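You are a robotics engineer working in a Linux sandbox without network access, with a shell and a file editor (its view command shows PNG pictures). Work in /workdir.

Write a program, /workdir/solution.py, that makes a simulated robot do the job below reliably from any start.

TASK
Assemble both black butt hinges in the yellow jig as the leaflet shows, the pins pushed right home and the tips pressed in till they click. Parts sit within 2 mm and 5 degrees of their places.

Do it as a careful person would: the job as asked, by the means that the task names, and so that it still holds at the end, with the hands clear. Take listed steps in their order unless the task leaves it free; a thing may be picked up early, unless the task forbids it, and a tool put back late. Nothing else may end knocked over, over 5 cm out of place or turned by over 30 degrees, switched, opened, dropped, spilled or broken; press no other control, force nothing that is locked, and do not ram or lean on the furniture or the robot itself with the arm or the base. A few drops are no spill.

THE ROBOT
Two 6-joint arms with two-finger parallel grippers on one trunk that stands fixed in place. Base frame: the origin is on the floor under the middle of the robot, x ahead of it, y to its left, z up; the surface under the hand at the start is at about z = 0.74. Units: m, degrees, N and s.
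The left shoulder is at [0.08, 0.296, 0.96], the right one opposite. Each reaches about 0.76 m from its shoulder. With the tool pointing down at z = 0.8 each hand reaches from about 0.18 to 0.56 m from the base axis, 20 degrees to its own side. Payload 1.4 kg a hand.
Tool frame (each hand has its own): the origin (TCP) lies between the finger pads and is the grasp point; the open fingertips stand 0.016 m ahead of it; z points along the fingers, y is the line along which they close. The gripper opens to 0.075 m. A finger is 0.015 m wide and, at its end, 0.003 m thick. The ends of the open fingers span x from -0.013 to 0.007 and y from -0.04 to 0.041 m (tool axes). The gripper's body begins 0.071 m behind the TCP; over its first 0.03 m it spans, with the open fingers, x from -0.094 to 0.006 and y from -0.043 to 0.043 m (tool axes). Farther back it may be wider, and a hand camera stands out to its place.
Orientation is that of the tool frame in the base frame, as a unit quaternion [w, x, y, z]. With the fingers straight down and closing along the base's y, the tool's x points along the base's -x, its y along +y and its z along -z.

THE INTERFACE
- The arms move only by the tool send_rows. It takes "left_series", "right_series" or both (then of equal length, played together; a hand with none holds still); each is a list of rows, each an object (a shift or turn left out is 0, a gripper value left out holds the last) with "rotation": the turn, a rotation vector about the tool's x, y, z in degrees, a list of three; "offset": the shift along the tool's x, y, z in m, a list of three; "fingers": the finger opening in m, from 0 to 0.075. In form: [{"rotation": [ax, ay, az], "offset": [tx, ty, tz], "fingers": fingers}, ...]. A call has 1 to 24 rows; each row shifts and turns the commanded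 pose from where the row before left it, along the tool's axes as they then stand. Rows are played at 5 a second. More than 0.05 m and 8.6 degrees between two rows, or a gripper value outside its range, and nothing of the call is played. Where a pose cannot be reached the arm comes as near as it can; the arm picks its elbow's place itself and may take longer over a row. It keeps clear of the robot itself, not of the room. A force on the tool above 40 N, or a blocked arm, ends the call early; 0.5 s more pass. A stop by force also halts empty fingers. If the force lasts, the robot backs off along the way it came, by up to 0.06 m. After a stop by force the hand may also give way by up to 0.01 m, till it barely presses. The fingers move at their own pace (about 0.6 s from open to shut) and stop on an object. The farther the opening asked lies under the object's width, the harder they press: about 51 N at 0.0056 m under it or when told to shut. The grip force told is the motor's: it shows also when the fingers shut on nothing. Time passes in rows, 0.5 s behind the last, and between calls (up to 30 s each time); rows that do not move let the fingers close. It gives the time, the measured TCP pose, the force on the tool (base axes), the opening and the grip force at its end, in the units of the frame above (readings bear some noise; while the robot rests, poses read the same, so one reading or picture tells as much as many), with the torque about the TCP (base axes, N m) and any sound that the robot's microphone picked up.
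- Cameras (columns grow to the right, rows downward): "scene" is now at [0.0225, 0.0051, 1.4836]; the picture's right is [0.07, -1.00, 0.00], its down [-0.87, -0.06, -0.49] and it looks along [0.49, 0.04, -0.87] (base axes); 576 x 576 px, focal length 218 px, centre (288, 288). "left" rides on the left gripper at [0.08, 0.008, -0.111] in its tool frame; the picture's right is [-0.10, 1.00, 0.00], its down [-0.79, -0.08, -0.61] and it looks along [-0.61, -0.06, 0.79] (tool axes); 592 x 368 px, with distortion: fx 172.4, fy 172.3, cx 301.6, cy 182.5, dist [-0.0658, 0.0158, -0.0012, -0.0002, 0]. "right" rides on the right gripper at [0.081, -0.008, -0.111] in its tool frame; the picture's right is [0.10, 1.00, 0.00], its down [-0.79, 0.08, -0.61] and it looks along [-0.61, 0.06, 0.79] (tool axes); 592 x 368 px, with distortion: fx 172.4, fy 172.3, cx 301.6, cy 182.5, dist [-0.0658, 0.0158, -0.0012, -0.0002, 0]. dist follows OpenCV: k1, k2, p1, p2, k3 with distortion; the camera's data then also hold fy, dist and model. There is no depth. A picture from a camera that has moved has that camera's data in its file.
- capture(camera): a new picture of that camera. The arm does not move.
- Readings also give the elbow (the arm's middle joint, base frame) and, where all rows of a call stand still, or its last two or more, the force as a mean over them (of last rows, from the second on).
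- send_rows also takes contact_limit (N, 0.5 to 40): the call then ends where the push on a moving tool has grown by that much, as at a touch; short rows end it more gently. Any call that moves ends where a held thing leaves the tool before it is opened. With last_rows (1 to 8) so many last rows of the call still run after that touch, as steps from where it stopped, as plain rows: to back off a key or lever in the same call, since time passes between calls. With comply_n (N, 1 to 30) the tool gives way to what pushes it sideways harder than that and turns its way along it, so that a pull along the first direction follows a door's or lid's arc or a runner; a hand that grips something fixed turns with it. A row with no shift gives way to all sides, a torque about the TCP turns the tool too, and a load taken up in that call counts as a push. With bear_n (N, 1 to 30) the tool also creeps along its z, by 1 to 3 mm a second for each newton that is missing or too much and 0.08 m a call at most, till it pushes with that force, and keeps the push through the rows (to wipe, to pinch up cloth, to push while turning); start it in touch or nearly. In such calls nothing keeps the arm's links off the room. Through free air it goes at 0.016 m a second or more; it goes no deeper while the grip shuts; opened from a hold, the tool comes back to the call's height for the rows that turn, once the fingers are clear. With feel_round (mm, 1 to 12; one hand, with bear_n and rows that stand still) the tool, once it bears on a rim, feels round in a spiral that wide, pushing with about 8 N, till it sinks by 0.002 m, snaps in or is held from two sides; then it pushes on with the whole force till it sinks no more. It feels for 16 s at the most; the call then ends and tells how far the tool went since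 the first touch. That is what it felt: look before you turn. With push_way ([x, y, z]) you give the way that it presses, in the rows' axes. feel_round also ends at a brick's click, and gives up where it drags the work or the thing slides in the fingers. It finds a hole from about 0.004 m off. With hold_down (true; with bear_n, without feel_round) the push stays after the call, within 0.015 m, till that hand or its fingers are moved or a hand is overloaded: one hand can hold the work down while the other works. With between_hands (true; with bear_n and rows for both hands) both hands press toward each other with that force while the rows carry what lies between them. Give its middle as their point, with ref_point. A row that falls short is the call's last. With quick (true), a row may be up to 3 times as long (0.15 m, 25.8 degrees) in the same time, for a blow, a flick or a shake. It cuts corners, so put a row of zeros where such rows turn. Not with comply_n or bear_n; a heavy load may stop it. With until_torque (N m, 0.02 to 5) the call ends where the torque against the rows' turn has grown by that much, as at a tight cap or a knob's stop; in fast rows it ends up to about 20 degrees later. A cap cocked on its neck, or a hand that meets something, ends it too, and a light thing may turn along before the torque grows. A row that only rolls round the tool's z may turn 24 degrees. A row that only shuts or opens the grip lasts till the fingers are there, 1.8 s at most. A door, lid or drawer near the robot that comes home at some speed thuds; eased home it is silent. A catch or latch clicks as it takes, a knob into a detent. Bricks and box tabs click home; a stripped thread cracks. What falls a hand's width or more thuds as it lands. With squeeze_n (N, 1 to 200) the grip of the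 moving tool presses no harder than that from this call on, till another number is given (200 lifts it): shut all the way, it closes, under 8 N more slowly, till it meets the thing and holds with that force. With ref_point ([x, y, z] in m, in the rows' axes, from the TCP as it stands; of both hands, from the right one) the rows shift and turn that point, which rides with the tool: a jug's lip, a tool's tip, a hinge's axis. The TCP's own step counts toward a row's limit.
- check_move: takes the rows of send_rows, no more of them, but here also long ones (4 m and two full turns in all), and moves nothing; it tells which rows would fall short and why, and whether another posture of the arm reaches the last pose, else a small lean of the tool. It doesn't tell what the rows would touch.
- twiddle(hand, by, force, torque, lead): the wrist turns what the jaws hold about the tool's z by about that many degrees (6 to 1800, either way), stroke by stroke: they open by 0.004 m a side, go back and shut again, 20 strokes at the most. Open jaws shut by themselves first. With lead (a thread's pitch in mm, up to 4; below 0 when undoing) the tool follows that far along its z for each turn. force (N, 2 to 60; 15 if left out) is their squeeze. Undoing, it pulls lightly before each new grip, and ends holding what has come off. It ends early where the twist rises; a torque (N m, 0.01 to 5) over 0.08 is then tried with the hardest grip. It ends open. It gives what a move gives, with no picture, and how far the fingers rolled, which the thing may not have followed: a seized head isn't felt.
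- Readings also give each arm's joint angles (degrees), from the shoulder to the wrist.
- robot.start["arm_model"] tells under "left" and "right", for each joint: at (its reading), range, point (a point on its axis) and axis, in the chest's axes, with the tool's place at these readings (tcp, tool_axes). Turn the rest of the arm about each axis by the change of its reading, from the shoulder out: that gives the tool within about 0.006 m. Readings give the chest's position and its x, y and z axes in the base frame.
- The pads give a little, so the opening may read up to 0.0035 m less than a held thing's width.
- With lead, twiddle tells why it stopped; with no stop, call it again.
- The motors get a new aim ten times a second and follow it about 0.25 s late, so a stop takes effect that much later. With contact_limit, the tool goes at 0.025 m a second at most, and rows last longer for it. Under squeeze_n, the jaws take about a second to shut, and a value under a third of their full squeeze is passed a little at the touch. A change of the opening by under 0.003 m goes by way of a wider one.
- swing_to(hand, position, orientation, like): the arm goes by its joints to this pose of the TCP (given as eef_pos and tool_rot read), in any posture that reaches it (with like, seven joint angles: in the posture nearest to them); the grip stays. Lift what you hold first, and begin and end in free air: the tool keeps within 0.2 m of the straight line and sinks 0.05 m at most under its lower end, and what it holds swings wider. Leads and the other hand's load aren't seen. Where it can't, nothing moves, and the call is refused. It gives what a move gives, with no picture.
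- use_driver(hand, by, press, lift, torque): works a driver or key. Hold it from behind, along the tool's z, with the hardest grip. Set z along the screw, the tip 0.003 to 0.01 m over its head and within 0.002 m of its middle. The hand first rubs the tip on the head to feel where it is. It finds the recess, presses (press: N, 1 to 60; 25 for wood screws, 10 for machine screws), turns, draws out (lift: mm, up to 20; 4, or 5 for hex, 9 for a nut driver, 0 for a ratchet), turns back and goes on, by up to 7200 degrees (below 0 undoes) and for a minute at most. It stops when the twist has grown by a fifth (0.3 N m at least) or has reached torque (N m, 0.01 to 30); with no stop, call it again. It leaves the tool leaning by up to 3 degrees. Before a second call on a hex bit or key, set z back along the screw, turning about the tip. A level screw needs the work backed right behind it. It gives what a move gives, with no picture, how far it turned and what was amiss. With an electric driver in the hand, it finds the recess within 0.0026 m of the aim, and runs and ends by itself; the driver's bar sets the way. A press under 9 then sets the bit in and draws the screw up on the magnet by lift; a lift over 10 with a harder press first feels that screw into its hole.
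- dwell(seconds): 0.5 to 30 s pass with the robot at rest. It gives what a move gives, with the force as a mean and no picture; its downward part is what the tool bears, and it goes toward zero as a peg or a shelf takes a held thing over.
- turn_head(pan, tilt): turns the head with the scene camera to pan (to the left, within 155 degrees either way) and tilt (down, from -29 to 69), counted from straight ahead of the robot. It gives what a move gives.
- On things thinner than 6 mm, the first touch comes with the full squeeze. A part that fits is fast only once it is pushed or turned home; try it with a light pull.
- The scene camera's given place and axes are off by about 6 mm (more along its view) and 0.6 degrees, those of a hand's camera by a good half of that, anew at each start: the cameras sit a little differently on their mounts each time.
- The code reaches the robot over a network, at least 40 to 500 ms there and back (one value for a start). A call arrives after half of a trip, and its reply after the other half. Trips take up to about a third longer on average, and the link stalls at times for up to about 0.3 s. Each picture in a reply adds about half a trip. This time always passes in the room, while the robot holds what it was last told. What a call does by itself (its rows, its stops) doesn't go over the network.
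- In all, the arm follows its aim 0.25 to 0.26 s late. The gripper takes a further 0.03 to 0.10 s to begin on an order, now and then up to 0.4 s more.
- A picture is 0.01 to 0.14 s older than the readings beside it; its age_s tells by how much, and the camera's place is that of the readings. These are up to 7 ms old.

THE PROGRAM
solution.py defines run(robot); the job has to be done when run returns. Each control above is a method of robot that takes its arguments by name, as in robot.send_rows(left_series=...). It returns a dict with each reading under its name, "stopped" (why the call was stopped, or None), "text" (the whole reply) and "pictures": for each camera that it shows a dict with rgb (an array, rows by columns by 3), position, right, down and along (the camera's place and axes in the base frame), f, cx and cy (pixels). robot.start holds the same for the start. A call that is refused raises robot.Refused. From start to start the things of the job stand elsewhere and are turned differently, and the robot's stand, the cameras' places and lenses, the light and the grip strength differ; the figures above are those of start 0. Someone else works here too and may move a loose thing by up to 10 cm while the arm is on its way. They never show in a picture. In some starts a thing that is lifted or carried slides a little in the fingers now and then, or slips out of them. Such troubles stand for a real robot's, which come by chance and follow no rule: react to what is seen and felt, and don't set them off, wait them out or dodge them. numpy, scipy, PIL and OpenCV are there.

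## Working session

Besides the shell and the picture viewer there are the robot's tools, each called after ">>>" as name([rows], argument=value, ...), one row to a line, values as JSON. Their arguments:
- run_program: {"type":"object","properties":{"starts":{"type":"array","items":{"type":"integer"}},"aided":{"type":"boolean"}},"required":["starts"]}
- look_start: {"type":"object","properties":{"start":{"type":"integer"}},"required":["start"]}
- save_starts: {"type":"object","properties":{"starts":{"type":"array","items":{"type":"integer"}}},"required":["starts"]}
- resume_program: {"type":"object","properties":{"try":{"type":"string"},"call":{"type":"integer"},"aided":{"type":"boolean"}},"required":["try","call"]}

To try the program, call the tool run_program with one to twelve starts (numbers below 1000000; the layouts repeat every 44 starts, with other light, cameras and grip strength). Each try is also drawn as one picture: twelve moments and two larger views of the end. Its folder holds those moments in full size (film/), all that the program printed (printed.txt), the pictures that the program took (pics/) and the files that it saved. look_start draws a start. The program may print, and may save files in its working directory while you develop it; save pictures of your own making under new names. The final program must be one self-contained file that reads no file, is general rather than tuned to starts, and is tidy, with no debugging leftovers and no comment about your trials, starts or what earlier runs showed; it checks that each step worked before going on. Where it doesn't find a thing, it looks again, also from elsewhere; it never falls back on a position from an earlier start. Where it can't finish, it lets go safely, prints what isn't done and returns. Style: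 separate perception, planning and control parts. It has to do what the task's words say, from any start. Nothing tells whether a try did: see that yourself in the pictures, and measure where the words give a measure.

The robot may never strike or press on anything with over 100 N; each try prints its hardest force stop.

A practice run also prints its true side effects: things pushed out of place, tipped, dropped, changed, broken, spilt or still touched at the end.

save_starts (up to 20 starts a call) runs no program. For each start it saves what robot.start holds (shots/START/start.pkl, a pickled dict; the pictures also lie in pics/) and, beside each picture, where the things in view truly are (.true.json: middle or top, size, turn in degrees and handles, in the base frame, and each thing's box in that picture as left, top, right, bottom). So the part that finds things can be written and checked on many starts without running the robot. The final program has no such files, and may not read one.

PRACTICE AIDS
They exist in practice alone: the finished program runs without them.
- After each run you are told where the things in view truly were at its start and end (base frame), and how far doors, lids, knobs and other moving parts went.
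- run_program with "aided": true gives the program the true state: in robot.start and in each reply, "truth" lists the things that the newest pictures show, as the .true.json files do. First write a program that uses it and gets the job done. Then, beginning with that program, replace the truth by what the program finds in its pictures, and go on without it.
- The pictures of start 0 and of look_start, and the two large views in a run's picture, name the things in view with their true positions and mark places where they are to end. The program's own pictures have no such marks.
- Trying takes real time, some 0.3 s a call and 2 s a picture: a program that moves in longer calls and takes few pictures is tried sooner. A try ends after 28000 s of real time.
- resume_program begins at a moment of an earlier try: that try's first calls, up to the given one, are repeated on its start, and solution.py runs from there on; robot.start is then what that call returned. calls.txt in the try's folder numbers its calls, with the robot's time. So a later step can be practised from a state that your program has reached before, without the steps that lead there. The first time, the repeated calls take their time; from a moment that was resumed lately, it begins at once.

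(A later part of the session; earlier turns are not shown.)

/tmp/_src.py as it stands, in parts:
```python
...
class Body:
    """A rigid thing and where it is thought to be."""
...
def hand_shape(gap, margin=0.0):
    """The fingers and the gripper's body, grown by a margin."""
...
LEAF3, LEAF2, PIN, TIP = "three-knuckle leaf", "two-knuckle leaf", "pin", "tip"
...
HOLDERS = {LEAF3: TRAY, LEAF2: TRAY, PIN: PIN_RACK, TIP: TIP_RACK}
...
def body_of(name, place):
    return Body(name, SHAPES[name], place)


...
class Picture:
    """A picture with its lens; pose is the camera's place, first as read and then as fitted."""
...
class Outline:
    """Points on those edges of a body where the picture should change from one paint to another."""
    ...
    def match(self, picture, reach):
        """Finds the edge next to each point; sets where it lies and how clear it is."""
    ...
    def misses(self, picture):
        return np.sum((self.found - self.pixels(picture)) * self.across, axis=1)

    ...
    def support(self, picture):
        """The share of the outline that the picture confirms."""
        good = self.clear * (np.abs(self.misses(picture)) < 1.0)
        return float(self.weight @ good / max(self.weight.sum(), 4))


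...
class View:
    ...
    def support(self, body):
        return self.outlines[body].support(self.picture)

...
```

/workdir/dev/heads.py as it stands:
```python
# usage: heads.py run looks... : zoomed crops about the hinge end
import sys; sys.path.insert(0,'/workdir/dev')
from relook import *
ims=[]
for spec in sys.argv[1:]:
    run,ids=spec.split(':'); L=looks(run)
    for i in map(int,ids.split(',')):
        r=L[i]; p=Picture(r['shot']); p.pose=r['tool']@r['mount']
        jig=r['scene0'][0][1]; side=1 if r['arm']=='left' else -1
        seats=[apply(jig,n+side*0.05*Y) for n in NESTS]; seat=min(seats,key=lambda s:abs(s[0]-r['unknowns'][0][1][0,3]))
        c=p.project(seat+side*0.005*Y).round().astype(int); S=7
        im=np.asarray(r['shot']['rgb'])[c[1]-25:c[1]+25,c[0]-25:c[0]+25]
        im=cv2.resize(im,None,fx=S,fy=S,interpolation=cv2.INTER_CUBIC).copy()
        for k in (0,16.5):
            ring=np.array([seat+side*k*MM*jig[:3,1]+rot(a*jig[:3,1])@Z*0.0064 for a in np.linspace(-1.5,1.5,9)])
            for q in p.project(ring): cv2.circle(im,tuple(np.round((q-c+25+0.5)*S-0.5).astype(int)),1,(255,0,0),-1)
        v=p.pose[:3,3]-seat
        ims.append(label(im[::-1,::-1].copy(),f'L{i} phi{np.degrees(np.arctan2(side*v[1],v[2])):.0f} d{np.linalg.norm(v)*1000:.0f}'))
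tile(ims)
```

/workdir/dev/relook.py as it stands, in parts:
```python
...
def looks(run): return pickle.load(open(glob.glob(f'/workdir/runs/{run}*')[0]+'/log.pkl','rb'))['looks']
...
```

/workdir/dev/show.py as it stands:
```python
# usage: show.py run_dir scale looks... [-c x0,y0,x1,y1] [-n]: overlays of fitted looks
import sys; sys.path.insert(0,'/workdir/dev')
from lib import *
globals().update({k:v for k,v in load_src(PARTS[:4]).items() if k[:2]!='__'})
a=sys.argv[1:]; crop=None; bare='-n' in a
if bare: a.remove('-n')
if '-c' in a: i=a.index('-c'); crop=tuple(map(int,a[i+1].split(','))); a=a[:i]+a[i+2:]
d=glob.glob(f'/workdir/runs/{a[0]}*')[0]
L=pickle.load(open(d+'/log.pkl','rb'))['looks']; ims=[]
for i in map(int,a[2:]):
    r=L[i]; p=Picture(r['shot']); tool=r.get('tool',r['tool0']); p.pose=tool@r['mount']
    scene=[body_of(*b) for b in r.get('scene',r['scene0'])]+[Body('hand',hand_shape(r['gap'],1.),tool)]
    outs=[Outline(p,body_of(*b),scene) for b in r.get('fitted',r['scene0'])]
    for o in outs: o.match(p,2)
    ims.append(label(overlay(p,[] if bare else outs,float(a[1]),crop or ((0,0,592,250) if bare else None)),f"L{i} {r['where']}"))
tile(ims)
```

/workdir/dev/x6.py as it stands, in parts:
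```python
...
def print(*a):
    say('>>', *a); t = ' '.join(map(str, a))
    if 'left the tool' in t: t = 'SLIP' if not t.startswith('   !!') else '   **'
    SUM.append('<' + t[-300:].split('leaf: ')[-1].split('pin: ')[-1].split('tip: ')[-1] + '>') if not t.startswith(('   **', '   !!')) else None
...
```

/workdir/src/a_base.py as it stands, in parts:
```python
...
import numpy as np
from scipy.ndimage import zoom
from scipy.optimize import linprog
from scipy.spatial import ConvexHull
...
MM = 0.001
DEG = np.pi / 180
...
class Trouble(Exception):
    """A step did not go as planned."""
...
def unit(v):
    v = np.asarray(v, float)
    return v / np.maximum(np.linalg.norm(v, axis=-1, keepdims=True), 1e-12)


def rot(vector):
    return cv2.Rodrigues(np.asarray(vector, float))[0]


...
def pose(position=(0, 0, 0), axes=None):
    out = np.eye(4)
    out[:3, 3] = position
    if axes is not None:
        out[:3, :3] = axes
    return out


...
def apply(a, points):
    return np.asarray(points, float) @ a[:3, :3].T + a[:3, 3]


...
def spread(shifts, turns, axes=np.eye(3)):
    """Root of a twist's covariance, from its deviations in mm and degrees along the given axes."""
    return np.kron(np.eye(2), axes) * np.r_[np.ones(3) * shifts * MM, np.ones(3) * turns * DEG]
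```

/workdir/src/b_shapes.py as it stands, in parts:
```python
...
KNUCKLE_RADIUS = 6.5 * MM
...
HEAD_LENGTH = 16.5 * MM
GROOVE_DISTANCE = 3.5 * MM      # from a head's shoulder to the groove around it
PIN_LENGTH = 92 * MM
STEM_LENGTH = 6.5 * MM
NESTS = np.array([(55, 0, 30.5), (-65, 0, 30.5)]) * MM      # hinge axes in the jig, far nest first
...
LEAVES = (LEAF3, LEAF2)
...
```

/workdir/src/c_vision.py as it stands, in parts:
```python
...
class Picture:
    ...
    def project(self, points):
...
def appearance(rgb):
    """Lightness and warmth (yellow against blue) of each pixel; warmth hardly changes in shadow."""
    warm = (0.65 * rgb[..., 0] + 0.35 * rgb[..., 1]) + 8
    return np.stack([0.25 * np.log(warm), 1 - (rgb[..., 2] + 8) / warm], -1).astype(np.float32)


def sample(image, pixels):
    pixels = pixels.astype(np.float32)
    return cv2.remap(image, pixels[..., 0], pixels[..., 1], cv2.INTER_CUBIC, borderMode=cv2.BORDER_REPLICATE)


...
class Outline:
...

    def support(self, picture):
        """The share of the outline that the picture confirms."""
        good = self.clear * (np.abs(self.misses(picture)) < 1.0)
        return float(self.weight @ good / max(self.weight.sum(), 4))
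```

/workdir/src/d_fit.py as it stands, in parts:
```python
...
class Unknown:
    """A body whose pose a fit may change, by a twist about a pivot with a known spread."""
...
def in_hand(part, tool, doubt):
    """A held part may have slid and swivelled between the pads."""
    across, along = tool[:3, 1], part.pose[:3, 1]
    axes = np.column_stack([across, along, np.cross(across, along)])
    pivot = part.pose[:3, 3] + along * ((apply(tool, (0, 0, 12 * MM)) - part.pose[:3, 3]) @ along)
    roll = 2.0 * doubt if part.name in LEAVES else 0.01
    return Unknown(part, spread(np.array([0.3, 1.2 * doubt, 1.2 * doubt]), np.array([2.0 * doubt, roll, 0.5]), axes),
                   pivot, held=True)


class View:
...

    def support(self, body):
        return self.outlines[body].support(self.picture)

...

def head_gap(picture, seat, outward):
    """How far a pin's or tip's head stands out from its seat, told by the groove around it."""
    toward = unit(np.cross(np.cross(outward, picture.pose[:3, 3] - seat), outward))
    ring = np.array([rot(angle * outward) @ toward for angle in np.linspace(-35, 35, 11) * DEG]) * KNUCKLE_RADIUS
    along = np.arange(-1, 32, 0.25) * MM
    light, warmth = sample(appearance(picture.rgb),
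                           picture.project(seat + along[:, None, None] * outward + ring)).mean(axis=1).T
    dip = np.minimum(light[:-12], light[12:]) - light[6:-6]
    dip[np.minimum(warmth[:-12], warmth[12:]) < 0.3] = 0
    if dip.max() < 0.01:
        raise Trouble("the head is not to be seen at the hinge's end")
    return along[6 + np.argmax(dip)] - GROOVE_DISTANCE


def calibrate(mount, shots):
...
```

```bash
cd /workdir; cut -c1-300 runs/019_start0/notes.txt | head -60; sed -i 's/im=np.asarray(r\[.shot.\]\[.rgb.\])\[c\[1\]-25:c\[1\]+25,c\[0\]-25:c\[0\]+25\]/&[:,:,::-1]/' dev/heads.py; grep -n head_is_home runs/019_start0/notes.txt | cut -c1-30
```

```text
=== tip c0 t=0
L0 c4 survey l surprise[-1.2 -4.0 0.1 -0.1 -0.5 0.0] sup 0.98/147 0.2s
   see tip [303.3 279.6 763.4] yaw -4.8 tilt 0.0 True 1.0s
   plan (s30 l0>0) [1] grip [0.0 16.6 7.8] strain 0.0 0.0 0.4s
L1 c6 take l surprise[4.0 -0.1 0.5 0.1 -0.7 1.2] sup 0.98/53 0.93/11 moved[4.1 3.9 -0.0 -0.0 0.0 2.2] TRUE[-135 266 23] err[-0.8 -3.5 0.4] tilt90 z[0.757, 0.77] 0.1s
L2 c8 take l surprise[0.3 0.7 0.2 -0.0 -0.3 0.4] sup 0.94/59 0.95/11 moved[-0.1 0.2 -0.0 -0.0 0.0 0.3] TRUE[-135 266 23] err[-0.9 -3.3 0.4] tilt90 z[0.757, 0.77] 0.1s
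L3 c11 take l surprise[0.3 1.3 -0.0 0.0 -0.1 0.4] sup 0.92/59 0.83/12 moved[-0.1 -0.3 0.0 0.0 -0.0 0.2] TRUE[-135 266 23] err[-1.0 -3.7 0.4] tilt90 z[0.757, 0.77] 0.1s
L4 c15 take l surprise[0.4 0.7 0.1 0.0 -0.2 0.2] sup 0.98/74 0.89/7 slid[0.1 -0.3 0.0 0.5 -0.0 0.0] TRUE[-138 265 59] err[-0.3 -4.0 -0.2] tilt90 z[0.791, 0.807] 0.2s
L5 c17 approaches l surprise[2.2 3.2 0.0 0.2 0.0 -0.4] sup 0.90/476 1.00/6 slid[0.0 -0.1 -0.0 0.2 0.0 0.0] injig[3.8 73.8 33.8 0.1 -0.4 -0.0] TRUE[58 79 64] err[0.8 -0.2 0.3] tilt91 z[0.796, 0.812] 0.3s
L6 c20 approaches l surprise[0.2 1.4 0.4 0.4 -0.2 0.1] sup 0.90/459 0.63/7 slid[-0.0 0.8 0.8 -2.8 -0.0 -0.0] injig[1.5 67.2 2.0 -2.5 -0.3 0.2] TRUE[56 72 31] err[0.5 0.2 1.2] tilt91 z[0.763, 0.779] 0.9s
L7 c23 approaches l surprise[-0.0 -0.0 -0.2 0.1 -0.0 0.0] sup 0.90/497 0.45/7 slid[-0.0 -0.9 2.3 -0.6 -0.0 -0.0] injig[0.1 59.4 2.1 -0.7 0.2 -0.0] TRUE[55 65 30] err[0.1 -0.6 2.5] tilt89 z[0.762, 0.778] 0.9s
   feed False c24-29 short 3.4 till 2.0 miss [0.6 3.4 -1.1 0.7 0.0 0.5] F [-0.3 3.2 1.4] lead [-1 -8 -0 -1 -0 -1]
   push F [3.2 3.2 0.3] moved [0.0 -1.5 0.9 0.0 -0.1 -0.2] 
   push F [3.0 5.9 0.8] moved [-0.5 -1.3 0.3 -0.0 0.0 0.1] 
   push F [3.7 10.4 1.5] moved [-0.8 -1.4 0.5 -0.2 0.1 -0.3] 
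   push F [1.7 12.8 1.4] moved [-0.2 -0.8 0.1 -0.2 -0.0 0.0] 
   push F [2.0 14.8 0.4] moved [-0.2 -1.5 0.4 -0.3 -0.2 -0.2] 
   push F [3.4 17.5 1.9] moved [-0.0 -1.3 0.5 -0.1 -0.2 0.0] 
L8 c41 approaches l surprise[-0.2 -0.7 -0.5 -0.0 0.1 -0.2] sup 0.87/463 0.59/6 slid[-0.0 0.8 -1.9 0.7 0.0 -0.0] injig[0.3 65.3 -1.5 0.8 -0.2 0.2] TRUE[55 70 28] err[0.3 0.3 1.1] tilt88 z[0.76, 0.776] 0.9s
L9 c47 approaches l surprise[-0.4 -0.8 0.4 0.1 -0.2 -0.1] sup 0.89/494 0.39/7 slid[-0.0 0.1 0.2 -0.4 -0.0 -0.0] injig[-0.1 61.0 0.3 -0.6 0.2 0.1] TRUE[55 66 29] err[-0.1 0.0 1.7] tilt89 z[0.761, 0.777] 1.3s
   feed False c47-53 short 3.4 till 2.0 miss [0.6 3.4 -1.3 1.0 -0.0 0.7] F [2.1 1.5 -0.5] lead [-1 -11 -1 -2 -0 -1]
   push F [3.7 3.9 1.8] moved [0.0 -1.4 0.1 -0.2 -0.0 -0.2] 
   push F [-3.9 9.0 0.6] moved [-0.6 -1.2 -0.7 -0.1 0.0 -0.1] 
   push F [1.4 11.3 0.9] moved [-0.0 -1.1 0.6 -0.3 -0.0 -0.1] 
   push F [-0.7 12.4 -0.7] moved [-0.1 -1.2 0.0 -0.2 -0.2 -0.1] 
   push F [0.4 16.6 0.2] moved [-0.1 -1.2 0.3 -0.1 0.1 -0.0] 
   push F [-1.7 18.9 0.4] moved [-0.2 -1.3 0.4 -0.2 -0.1 -0.4] 
L10 c64 approaches l surprise[-0.3 -1.1 -0.3 0.1 0.1 -0.2] sup 0.89/460 0.69/6 slid[0.1 1.8 0.5 -6.0 0.0 0.0] injig[-0.6 65.5 -2.7 -5.8 0.2 -0.3] TRUE[54 69 26] err[0.4 1.5 1.3] tilt89 z[0.758, 0.774] 0.9s
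L11 c71 approaches l surprise[0.4 0.9 0.2 -0.0 -0.1 0.3] sup 0.89/496 0.70/7 slid[0.0 -0.1 0.2 -0.2 -0.0 0.0] injig[0.3 61.8 -3.5 -0.2 -0.0 0.2] TRUE[55 65 25] err[0.3 1.8 2.0] tilt83 z[0.756, 0.775] 0.9s
   feed False c81-86 short 5.2 till 2.0 miss [-0.9 5.2 0.0 0.9 0.5 0.5] F [-1.5 4.3 0.9] lead [1 -11 -1 -2 -1 -1]
   push F [0.3 5.7 1.7] moved [-0.1 -1.5 0.2 -0.2 -0.1 -0.1] 
   push F [-1.9 8.4 -1.0] moved [-0.3 -1.0 0.4 0.1 0.1 -0.0] 
   push F [-5.1 12.9 1.4] moved [-0.2 -1.5 -0.0 -0.2 0.1 -0.2] 
   push F [-2.6 15.2 0.6] moved [0.2 -1.1 0.4 -0.2 -0.2 0.0] 
   push F [3.9 15.1 1.7] moved [0.0 -1.4 0.9 -0.3 -0.2 -0.1] 
   push F [-4.4 19.9 2.7] moved [-0.3 -1.5 -0.4 -0.2 -0.1 0.0] 
L12 c97 approaches l surprise[-0.5 -1.0 0.0 -0.0 0.0 -0.2] sup 0.89/488 0.53/6 slid[0.0 0.1 0.0 -0.2 0.0 0.0] injig[-0.2 63.4 0.3 -0.2 0.0 -0.2] TRUE[54 66 29] err[0.9 2.4 1.8] tilt83 z[0.76, 0.778] 1.2s
L13 c99 approaches l surprise[0.6 1.6 -0.2 -0.1 -0.1 0.1] sup 0.89/490 0.57/7 slid[0.0 0.1 0.1 -0.4 0.0 0.0] injig[0.2 63.4 0.8 -0.6 0.0 -0.1] TRUE[54 66 30] err[1.2 2.4 1.2] tilt83 z[0.76, 0.779] 1.2s
   feed False c103-109 short 4.4 till 2.0 miss [-1.4 4.4 1.4 1.0 0.4 0.6] F [-1.5 3.3 4.3] lead [4 -14 -6 -2 -2 -1]
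   push F [0.8 5.3 4.9] moved [0.1 -2.6 0.3 -0.5 -0.1 -0.4] 
   push F [-1.9 8.3 4.3] moved [-0.1 -2.3 0.3 -0.3 -0.2 0.0] 
>>    ** call 112 heard: snap
   push F [0.8 11.4 3.1] moved [-0.7 -3.2 0.0 -0.5 0.1 -0.3] snap
-- after release
L14 c119 head_is_home l surprise[0.0 -0.1 0.2 -0.0 -0.2 0.0] sup 0.76/566 0.99/43 moved[-0.2 -1.0 0.0 -0.0 -0.0 -0.0] injig[0.3 -0.6 -0.0 -0.0 0.0 -0.0] TRUE[75 0 30] err[-0.1 -0.6 0.5] tilt90 z[0.764, 0.777] 0.5s
   gap 23.25
   truth [('button-he', [0.505, 0.017, 0.77], 90, [0.763, 0.777]), ('three-knu', [0.525, 0.03, 0.77], 90, [0.764, 0.777]), ('two-knuck', [0.49, 0.03, 0.77], 90, [0.764, 0.777]), ('button ti', [0.504, 0.086, 0.771], 85, [0.762, 0.78])]
L15 c121 push_home l surprise[0.7 1.2 0.3 0.2 -0.1 0.1] sup 0.89/407 0.3s
   feed False c123-134 short -1.2 till -3.0 miss [-0.6 -1.2 -1.9 1.1 0.3 0.7] F [-1.0 3.4 0.4] lead [0 -18 2 -3 -1 -2]
   push F [0.1 6.4 0.1] moved [-0.3 -1.2 0.2 -0.1 -0.1 -0.1] 
   push F [0.9 9.4 2.0] moved [-0.5 -1.8 0.6 -0.4 0.0 -0.2] 
L16 c143 head_is_home l surprise[0.5 0.9 0.4 0.0 -0.0 0.0] sup 0.69/633 0.85/48 moved[-0.1 -0.2 0.0 -0.0 -0.0 0.0] injig[0.1 -0.8 -0.0 -0.0 0.0 0.0] TRUE[74 0 30] err[0.7 -0.8 0.5] tilt90 z[0.764, 0.777] 0.7s
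   gap 21.25
L17 c146 push_home l surprise[0.4 1.4 0.3 0.2 -0.1 0.4] sup 0.89/415 0.3s
   feed False c148-159 short -1.6 till -3.0 miss [-0.3 -1.6 -0.3 1.0 0.3 0.3] F [-1.6 5.1 1.9] lead [1 -16 -1 -3 -1 -1]
   push F [1.2 7.0 3.7] moved [-0.5 -1.7 0.3 -0.2 -0.1 0.2] 
   push F [-0.5 10.0 4.3] moved [-0.0 -0.7 0.1 -0.2 -0.0 -0.1] 
   push F [1.5 11.1 1.6] moved [0.0 -1.3 1.0 -0.2 -0.0 -0.1] 
   push F [-0.5 15.1 3.6] moved [-0.3 -1.1 0.0 -0.2 0.1 -0.3] 
L18 c170 head_is_home l surprise[0.2 -0.6 0.4 -0.1 -0.1 -0.2] sup 0.71/644 0.88/48 moved[-0.0 -0.1 0.0 0.0 -0.0 -0.0] injig[0.1 -0.9 -0.0 -0.0 0.0 -0.0] TRUE[74 0 30] err[0.7 -0.9 0.5] tilt90 z[0.764, 0.777] 0.8s
45:L14 c119 head_is_home l sur
52:L16 c143 head_is_home l sur
60:L18 c170 head_is_home l sur
69:L20 c198 head_is_home l sur
73:L21 c201 head_is_home l sur
```

```bash
cd /workdir; cut -c1-300 runs/019_start0/notes.txt | sed -n '60,80p' | grep -v "push F"; python3 dev/heads.py 019:14,16,18,21; cp /tmp/a.png /tmp/b.png;  python3 dev/show.py 019 5 5 6 7 13 -c 265,125,335,195 -n; python3 - <<'E'
import cv2,numpy as np
a=cv2.imread('/tmp/a.png'); b=cv2.imread('/tmp/b.png'); w=max(a.shape[1],b.shape[1])
pad=lambda i:np.pad(i,((0,0),(0,w-i.shape[1]),(0,0)))
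cv2.imwrite('/tmp/a.png',np.vstack([pad(b),pad(a)]))
E
```

```text
L18 c170 head_is_home l surprise[0.2 -0.6 0.4 -0.1 -0.1 -0.2] sup 0.71/644 0.88/48 moved[-0.0 -0.1 0.0 0.0 -0.0 -0.0] injig[0.1 -0.9 -0.0 -0.0 0.0 -0.0] TRUE[74 0 30] err[0.7 -0.9 0.5] tilt90 z[0.764, 0.777] 0.8s
   gap 21.50
L19 c174 push_home l surprise[0.1 -0.5 0.5 0.1 -0.2 -0.0] sup 0.89/421 0.3s
   feed False c176-186 short -1.2 till -3.0 miss [0.8 -1.2 0.3 0.8 0.2 0.6] F [0.2 3.0 2.3] lead [-1 -12 -3 -2 -1 -1]
L20 c198 head_is_home l surprise[0.6 1.2 -0.3 0.0 -0.0 0.0] sup 0.72/681 0.88/49 moved[0.0 -0.0 -0.0 0.0 -0.0 -0.0] injig[0.1 -0.9 -0.0 -0.0 -0.0 -0.0] TRUE[74 0 30] err[0.7 -1.0 0.5] tilt90 z[0.764, 0.777] 0.6s
   gap 21.25
the tip stays short of home
-- after push
L21 c201 head_is_home l surprise[0.2 0.6 -1.0 0.1 0.0 0.1] sup 0.72/668 0.87/47 moved[0.1 0.1 -0.0 0.0 -0.0 -0.0] injig[0.2 -0.9 -0.0 -0.0 -0.0 -0.0] TRUE[74 0 30] err[0.8 -0.9 0.5] tilt90 z[0.764, 0.777] 0.8s
   gap 21.00
   truth [('button-he', [0.505, 0.017, 0.77], 90, [0.763, 0.777]), ('three-knu', [0.524, 0.03, 0.77], 90, [0.764, 0.777]), ('two-knuck', [0.49, 0.03, 0.77], 90, [0.764, 0.777]), ('button ti', [0.503, 0.085, 0.77], 91, [0.762, 0.778])]
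```

View /tmp/a.png

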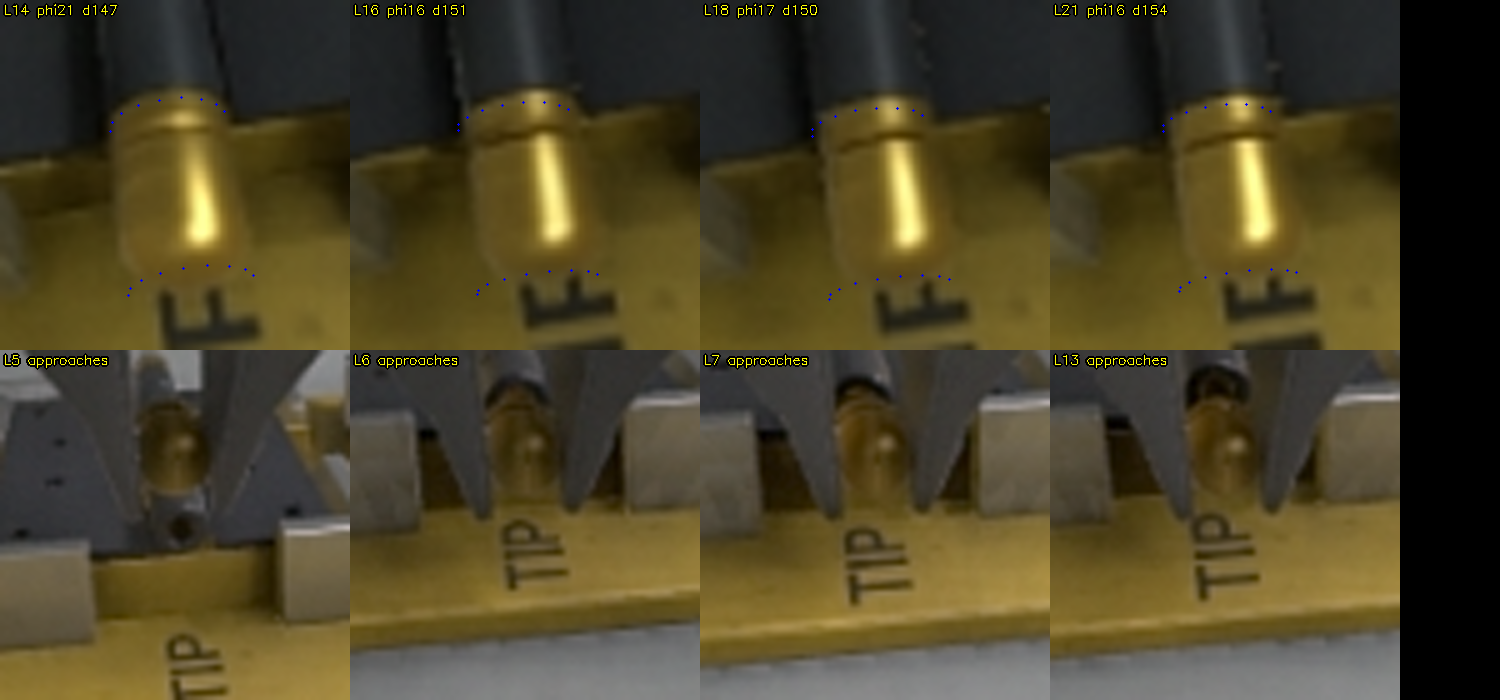

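```bash
cd /workdir; python3 dev/show.py 018_start1 3.5 130 131 -c 200,70,410,240; cp /tmp/a.png /tmp/b.png; python3 dev/show.py 018_start1 3.5 46 59 -c 200,60,410,210; cat > dev/stack.py <<'E'
import cv2,numpy as np,sys
ims=[cv2.imread(f) for f in sys.argv[1:]]; w=max(i.shape[1] for i in ims)
cv2.imwrite('/tmp/a.png',np.vstack([np.pad(i,((0,0),(0,w-i.shape[1]),(0,0))) for i in ims]))
E
python3 dev/stack.py /tmp/b.png /tmp/a.png; cat dev/lib.py | sed -n 1,60p
```

```text
import pickle, glob, os, sys, time, json
import numpy as np, cv2
PARTS=['a_base','b_shapes','c_vision','d_fit','e_plan','f_control','g_job']
def source(parts=None):
    return ''.join(open(f'/workdir/src/{p}.py').read() for p in (parts or PARTS) if os.path.exists(f'/workdir/src/{p}.py'))
def load_src(parts=None):
    src=source(parts); open('/tmp/_src.py','w').write(src)
    g={'__name__':'src'}; exec(compile(src,'/tmp/_src.py','exec'),g); return g
def overlay(pic,outs,sc=3,crop=None,found=True,rot=True):
    im=(255*(np.clip(pic.rgb,0,255)/255.)**0.75).astype(np.uint8)[:,:,::-1]
    outs=[o for o in outs if len(o.points)]
    pts=np.concatenate([o.pixels(pic) for o in outs]) if outs else np.zeros((0,2))
    if crop is None:
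        if len(pts): crop=(max(int(pts[:,0].min())-10,0),max(int(pts[:,1].min())-10,0),int(pts[:,0].max())+10,int(pts[:,1].max())+10)
        else: crop=(0,0,im.shape[1],im.shape[0])
    x0,y0,x1,y1=crop
    im=cv2.resize(np.ascontiguousarray(im[y0:y1,x0:x1]),None,fx=sc,fy=sc,interpolation=cv2.INTER_CUBIC)
    for o in outs:
        px=o.pixels(pic)
        for i,p in enumerate(px):
            P=(p-[x0,y0]+0.5)*sc-0.5; a=o.across[i][::-1]*[1,-1]*sc*0.6
            col=(0,255,255)
            if found and hasattr(o,'found'):
                m=abs(np.sum((o.found[i]-p)*o.across[i]))
                col=(0,0,255) if o.clear[i]<0.3 else ((0,255,0) if m<0.5 else ((255,255,0) if m<1 else (255,0,255)))
            cv2.line(im,tuple(((P-a)*16).astype(int)),tuple(((P+a)*16).astype(int)),col,1,cv2.LINE_AA,4)
    return np.ascontiguousarray(im[::-1,::-1]) if rot else im
def tile(ims,W=1500,out='/tmp/a.png'):
    rows=[];cur=[]
    for im in ims:
        if cur and sum(i.shape[1] for i in cur)+im.shape[1]>W: rows.append(cur);cur=[]
        cur.append(im[:,:W])
    rows.append(cur); R=[]
    for r in rows:
        h=max(i.shape[0] for i in r); c=np.zeros((h,W,3),np.uint8); x=0
        for i in r: c[:i.shape[0],x:x+i.shape[1]]=i; x+=i.shape[1]
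        R.append(c)
    cv2.imwrite(out,np.vstack(R))
def label(im,t):
    cv2.putText(im,str(t),(3,14),0,0.45,(0,0,0),3); cv2.putText(im,str(t),(3,14),0,0.45,(0,255,255),1); return im
U=np.array([1000]*3+[180/np.pi]*3)
np.set_printoptions(suppress=True,linewidth=200)
```

View /tmp/a.png

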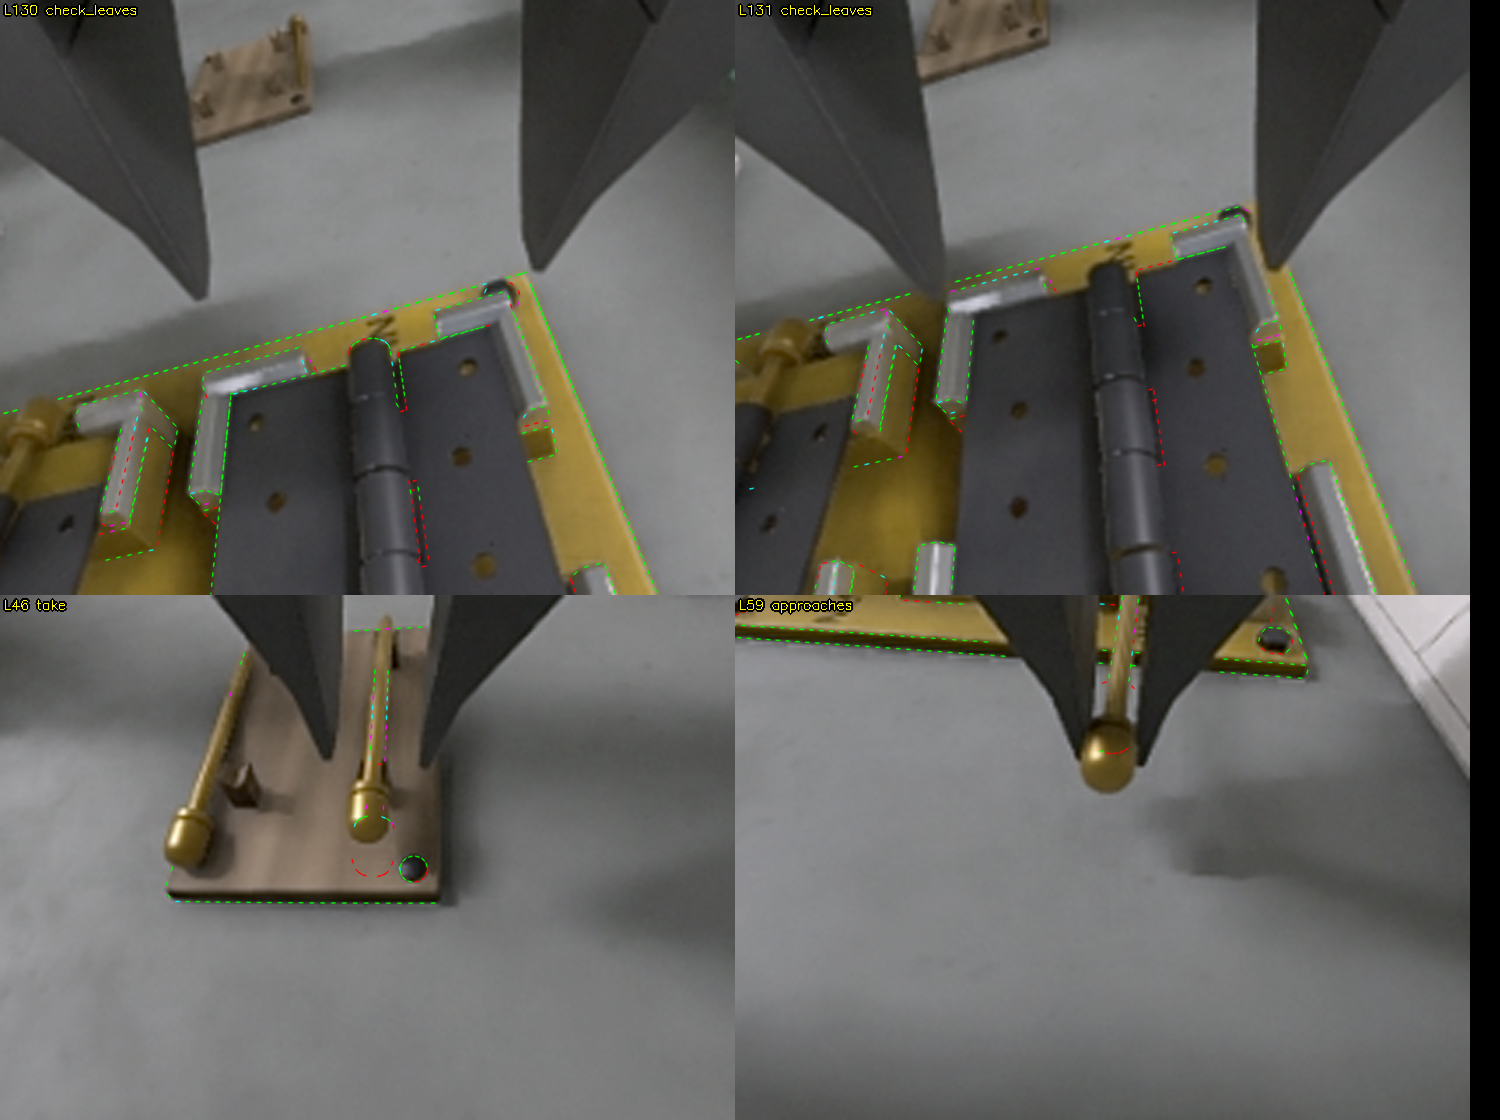

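```bash
cd /workdir; cat > /tmp/s1.py <<'E'
import sys; sys.path.insert(0,'/workdir/dev')
from relook import *
from scipy.linalg import eigh
def dsup(o,p,floor=1.0):
    good=o.clear*(np.abs(o.misses(p))<1.0)
    A=(o.across.T*o.weight)@o.across; B=(o.across.T*o.weight*good)@o.across
    return eigh(B+0.5*floor*np.eye(2),A+floor*np.eye(2),eigvals_only=True)[0]
import collections
for run in ('018_start0','018_start1','019'):
    L=looks(run); out=collections.defaultdict(list)
    for i,r in enumerate(L):
        if 'tool' not in r: continue
        p=Picture(r['shot']); p.pose=r['tool']@r['mount']
        scene=[body_of(*b) for b in r['scene']]+[Body('hand',hand_shape(r['gap'],1.),r['tool'])]
        for b in r['fitted']:
            o=Outline(p,body_of(*b),scene); o.match(p,2)
            out[b[0], r['where'] if b[0] in HOLDERS else ''].append((i,o.support(p),dsup(o,p)))
    print(run)
    for k,v in sorted(out.items()):
        v=np.array(v)
        if k[0] in (PIN,TIP): print(' ',k,' '.join(f'{int(a)}:{b:.2f}>{c:.2f}' for a,b,c in v))
        else: print(' ',k,len(v),'old',np.percentile(v[:,1],[0,10,50]).round(2),'new',np.percentile(v[:,2],[0,10,50]).round(2))
E
python3 /tmp/s1.py
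```

```text
018_start0
  ('jig', '') 89 old [0.67 0.74 0.82] new [0.59 0.66 0.75]
  ('leaf tray', '') 40 old [0.98 0.98 0.99] new [0.92 0.95 0.98]
  ('pin', 'approaches') 26:0.90>0.76 27:0.84>0.71 28:0.61>0.43 104:0.70>0.59 105:0.77>0.69 106:0.94>0.80
  ('pin', 'take') 22:0.92>0.86 23:0.88>0.79 24:0.99>0.92 25:1.00>0.82 100:0.93>0.88 101:0.85>0.73 102:0.98>0.91 103:1.00>0.80
  ('pin rack', '') 10 old [0.85 0.87 0.92] new [0.73 0.76 0.9 ]
  ('three-knuckle leaf', 'approaches') 6 old [0.89 0.9  0.92] new [0.85 0.85 0.88]
  ('three-knuckle leaf', 'check_leaves') 4 old [0.72 0.78 0.94] new [0.61 0.68 0.87]
  ('three-knuckle leaf', 'head_is_home') 23 old [0.55 0.59 0.63] new [0.49 0.54 0.59]
  ('three-knuckle leaf', 'take') 8 old [0.87 0.88 0.94] new [0.81 0.85 0.9 ]
  ('tip', 'approaches') 38:1.00>0.74 39:0.33>0.34
  ('tip', 'put_down') 40:1.00>0.74 41:1.00>0.70
  ('tip', 'take') 34:1.00>0.91 35:0.95>0.82 36:0.76>0.63 37:1.00>0.74 47:0.84>0.67 48:0.08>0.12 53:0.43>0.41 54:0.10>0.11
  ('tip rack', '') 10 old [0.88 0.89 0.91] new [0.85 0.85 0.88]
  ('two-knuckle leaf', 'approaches') 16 old [0.91 0.93 0.98] new [0.81 0.86 0.94]
  ('two-knuckle leaf', 'check_leaves') 3 old [0.39 0.43 0.58] new [0.14 0.22 0.52]
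  ('two-knuckle leaf', 'take') 19 old [0.59 0.73 0.92] new [0.46 0.61 0.87]
018_start1
  ('jig', '') 145 old [0.63 0.65 0.71] new [0.55 0.57 0.65]
  ('leaf tray', '') 49 old [0.88 0.91 0.94] new [0.84 0.85 0.93]
  ('pin', 'approaches') 50:0.43>0.12 58:0.70>0.20 59:0.70>0.21 60:0.52>0.23 171:0.91>0.87 172:0.95>0.90 173:1.00>0.90
  ('pin', 'put_down') 51:0.49>0.18 52:0.58>0.28
  ('pin', 'take') 36:0.72>0.68 37:0.82>0.77 38:0.91>0.71 42:0.66>0.48 43:0.63>0.41 44:0.55>0.40 46:0.55>0.46 47:0.48>0.24 48:0.48>0.20 49:0.55>0.18 54:0.67>0.30 55:0.48>0.30 56:0.57>0.17 57:0.87>0.33 162:0.86>0.73 163:0.76>0.63 164:0.97>0.84 167:0.97>0.86 168:0.82>0.78 169:0.85>0.81 170:1.00>0.89
  ('pin rack', '') 32 old [0.69 0.82 0.91] new [0.56 0.68 0.8 ]
  ('three-knuckle leaf', 'approaches') 6 old [0.87 0.88 0.91] new [0.8  0.82 0.85]
  ('three-knuckle leaf', 'check_leaves') 5 old [0.66 0.68 0.83] new [0.55 0.58 0.77]
  ('three-knuckle leaf', 'head_is_home') 36 old [0.23 0.27 0.85] new [0.09 0.11 0.7 ]
  ('three-knuckle leaf', 'take') 8 old [0.75 0.79 0.91] new [0.64 0.72 0.85]
  ('tip', 'approaches') 185:0.99>0.73 186:0.81>0.63 187:0.77>0.61
  ('tip', 'take') 181:0.95>0.86 182:0.96>0.86 183:0.89>0.81 184:1.00>0.75
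  ('tip rack', '') 4 old [0.79 0.79 0.81] new [0.5  0.51 0.54]
  ('two-knuckle leaf', 'approaches') 45 old [0.92 0.94 0.98] new [0.85 0.89 0.95]
  ('two-knuckle leaf', 'check_leaves') 5 old [0.39 0.41 0.56] new [0.22 0.29 0.5 ]
  ('two-knuckle leaf', 'put_down') 8 old [0.89 0.9  0.94] new [0.82 0.83 0.88]
  ('two-knuckle leaf', 'take') 28 old [0.59 0.72 0.91] new [0.33 0.58 0.84]
019
  ('jig', '') 17 old [0.69 0.71 0.89] new [0.67 0.68 0.77]
  ('leaf tray', '') 1 old [0.96 0.96 0.96] new [0.93 0.93 0.93]
  ('three-knuckle leaf', 'head_is_home') 5 old [0.84 0.84 0.88] new [0.75 0.76 0.8 ]
  ('tip', 'approaches') 5:1.00>0.74 6:0.52>0.46 7:0.45>0.38 8:0.46>0.36 9:0.36>0.35 10:0.69>0.53 11:0.70>0.52 12:0.53>0.42 13:0.49>0.43
  ('tip', 'take') 1:0.93>0.79 2:0.95>0.82 3:0.83>0.71 4:0.89>0.56
  ('tip rack', '') 4 old [0.92 0.93 0.96] new [0.86 0.87 0.91]
```

```bash
cd /workdir; cat > dev/sub.py <<'E'
def sub(path, old, new):
    path='/workdir/'+path; s=open(path).read(); assert s.count(old)==1,(path,old[:80],s.count(old)); open(path,'w').write(s.replace(old,new))
def replace_def(path, start, new, end=None):
    """replace from the line starting with `start` up to the next def/class/comment at the same or lower indent"""
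    path='/workdir/'+path; L=open(path).read().split('\n')
    i=[k for k,l in enumerate(L) if l.startswith(start)]; assert len(i)==1,(start,i); i=i[0]
    ind=len(start)-len(start.lstrip()); j=i+1
    while j<len(L) and (not L[j].strip() or len(L[j])-len(L[j].lstrip())>ind): j+=1
    while not L[j-1].strip(): j-=1
    if not new.strip():
        while j<len(L) and not L[j].strip(): j+=1
        L[i:j]=[]
    else: L[i:j]=new.strip('\n').split('\n')
    open(path,'w').write('\n'.join(L))
E
python3 - <<'E'
import sys; sys.path.insert(0,'/workdir/dev')
from sub import *
sub('src/a_base.py','from scipy.ndimage import zoom\n','from scipy.linalg import eigvalsh\nfrom scipy.ndimage import zoom\n')
replace_def('src/c_vision.py','    def support(', '''
    def support(self, picture):
        """The share of the outline that the picture confirms, for the direction in which it is least."""
        good = self.clear * (np.abs(self.misses(picture)) < 1.0)
        weighted = self.across.T * self.weight
        return eigvalsh((weighted * good) @ self.across + 0.4 * np.eye(2), weighted @ self.across + np.eye(2))[0]
''')
d='src/d_fit.py'
sub(d,'''    roll = 2.0 * doubt if part.name in LEAVES else 0.01
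    return Unknown(part, spread(np.array([0.3, 1.2 * doubt, 1.2 * doubt]), np.array([2.0 * doubt, roll, 0.5]), axes),
                   pivot, held=True)''','''    turns = {PIN: (0.3, 0.01, 0.5), TIP: (1.0, 0.01, 0.5)}.get(part.name, (2.0 * doubt, 2.0 * doubt, 0.5))
    return Unknown(part, spread(np.array([0.3, 1.2 * doubt, 1.2 * doubt]), np.array(turns), axes), pivot, held=True)''')
replace_def(d,'def head_gap(','''
def head_gap(picture, seat, outward):
    """How far from its seat a head begins: there the hinge's top turns from black to brass."""
    toward = unit(np.cross(np.cross(outward, picture.pose[:3, 3] - seat), outward))
    ring = np.array([rot(angle * outward) @ toward for angle in np.linspace(-40, 40, 11) * DEG]) * KNUCKLE_RADIUS
    along = np.arange(-30, 25, 0.25) * MM
    colours = sample(picture.rgb, picture.project(seat + along[:, None, None] * outward + ring)).mean(axis=1)
    warm = np.convolve(appearance(colours)[:, 1] > 0.3, np.ones(20), "valid")[10:] == 20
    if not warm.any():
        raise Trouble("the hinge's end is not to be seen")
    around = slice(np.argmax(warm), np.argmax(warm) + 21)
    yellow = np.maximum.accumulate(colours[around] @ (0.5, 0.5, -1))
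    return np.interp((yellow[0] + yellow[-1]) / 2, yellow, along[around])
''')
sub('src/b_shapes.py','''GROOVE_DISTANCE = 3.5 * MM      # from a head's shoulder to the groove around it
''','')
E
cat > /tmp/s2.py <<'E'
import sys; sys.path.insert(0,'/workdir/dev')
from relook import *
for run in ('017_start0','018_start0','018_start1','019'):
    out=[]
    for i,r in enumerate(looks(run)):
        if r['where']!='head_is_home' or 'tool' not in r: continue
        p=Picture(r['shot']); p.pose=r['tool']@r['mount']
        jig=r['scene0'][0][1]; side=1 if r['arm']=='left' else -1
        seats=[apply(jig,n+side*0.05*Y) for n in NESTS]; k=np.argmin([abs(s[0]-r['unknowns'][0][1][0,3]) for s in seats])
        out.append(f"{i}{r['arm'][0]}{k}:{head_gap(p,seats[k],side*jig[:3,1])/MM:.1f}")
    print(run,' '.join(out))
E
python3 /tmp/s2.py
```

```text
017_start0 
018_start0 30r0:0.1 32r0:0.0 108r1:-0.1 110r1:-0.1 112r1:0.1 114r1:-0.1 116r1:-0.1 118r1:-0.1 120r1:-0.0 122r1:-0.0 124r1:-0.1 126r1:-0.0 128r1:0.0 130r1:-0.1 132r1:-0.1 134r1:-0.1 136r1:-0.1 138r1:-0.1 140r1:-0.0 142r1:-0.1 144r1:-0.0 146r1:-0.0 148r1:-0.0
018_start1 62r0:-18.1 64r0:-18.2 66r0:-18.2 68r0:-18.2 70r0:-18.1 72r0:-18.3 74r0:-18.2 76r0:-18.3 78r0:-18.2 80r0:-18.4 82r0:-18.5 84r0:-18.6 175r1:-0.3 177r1:-0.8 179r1:-0.8 189l1:1.0 191l1:1.1 193l1:1.4 195l1:1.2 197l1:1.1 199l1:1.0 201l1:1.2 203l1:0.8 205l1:0.6 207l1:0.4 209l1:0.5 211l1:0.5 213l1:0.8 215l1:0.9 217l1:0.7 219l1:0.8 221l1:0.6 223l1:0.7 225l1:0.4 227l1:0.7 229l1:0.4
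019 14l0:-0.7 16l0:-1.0 18l0:-1.0 20l0:-0.9 21l0:-0.9
```

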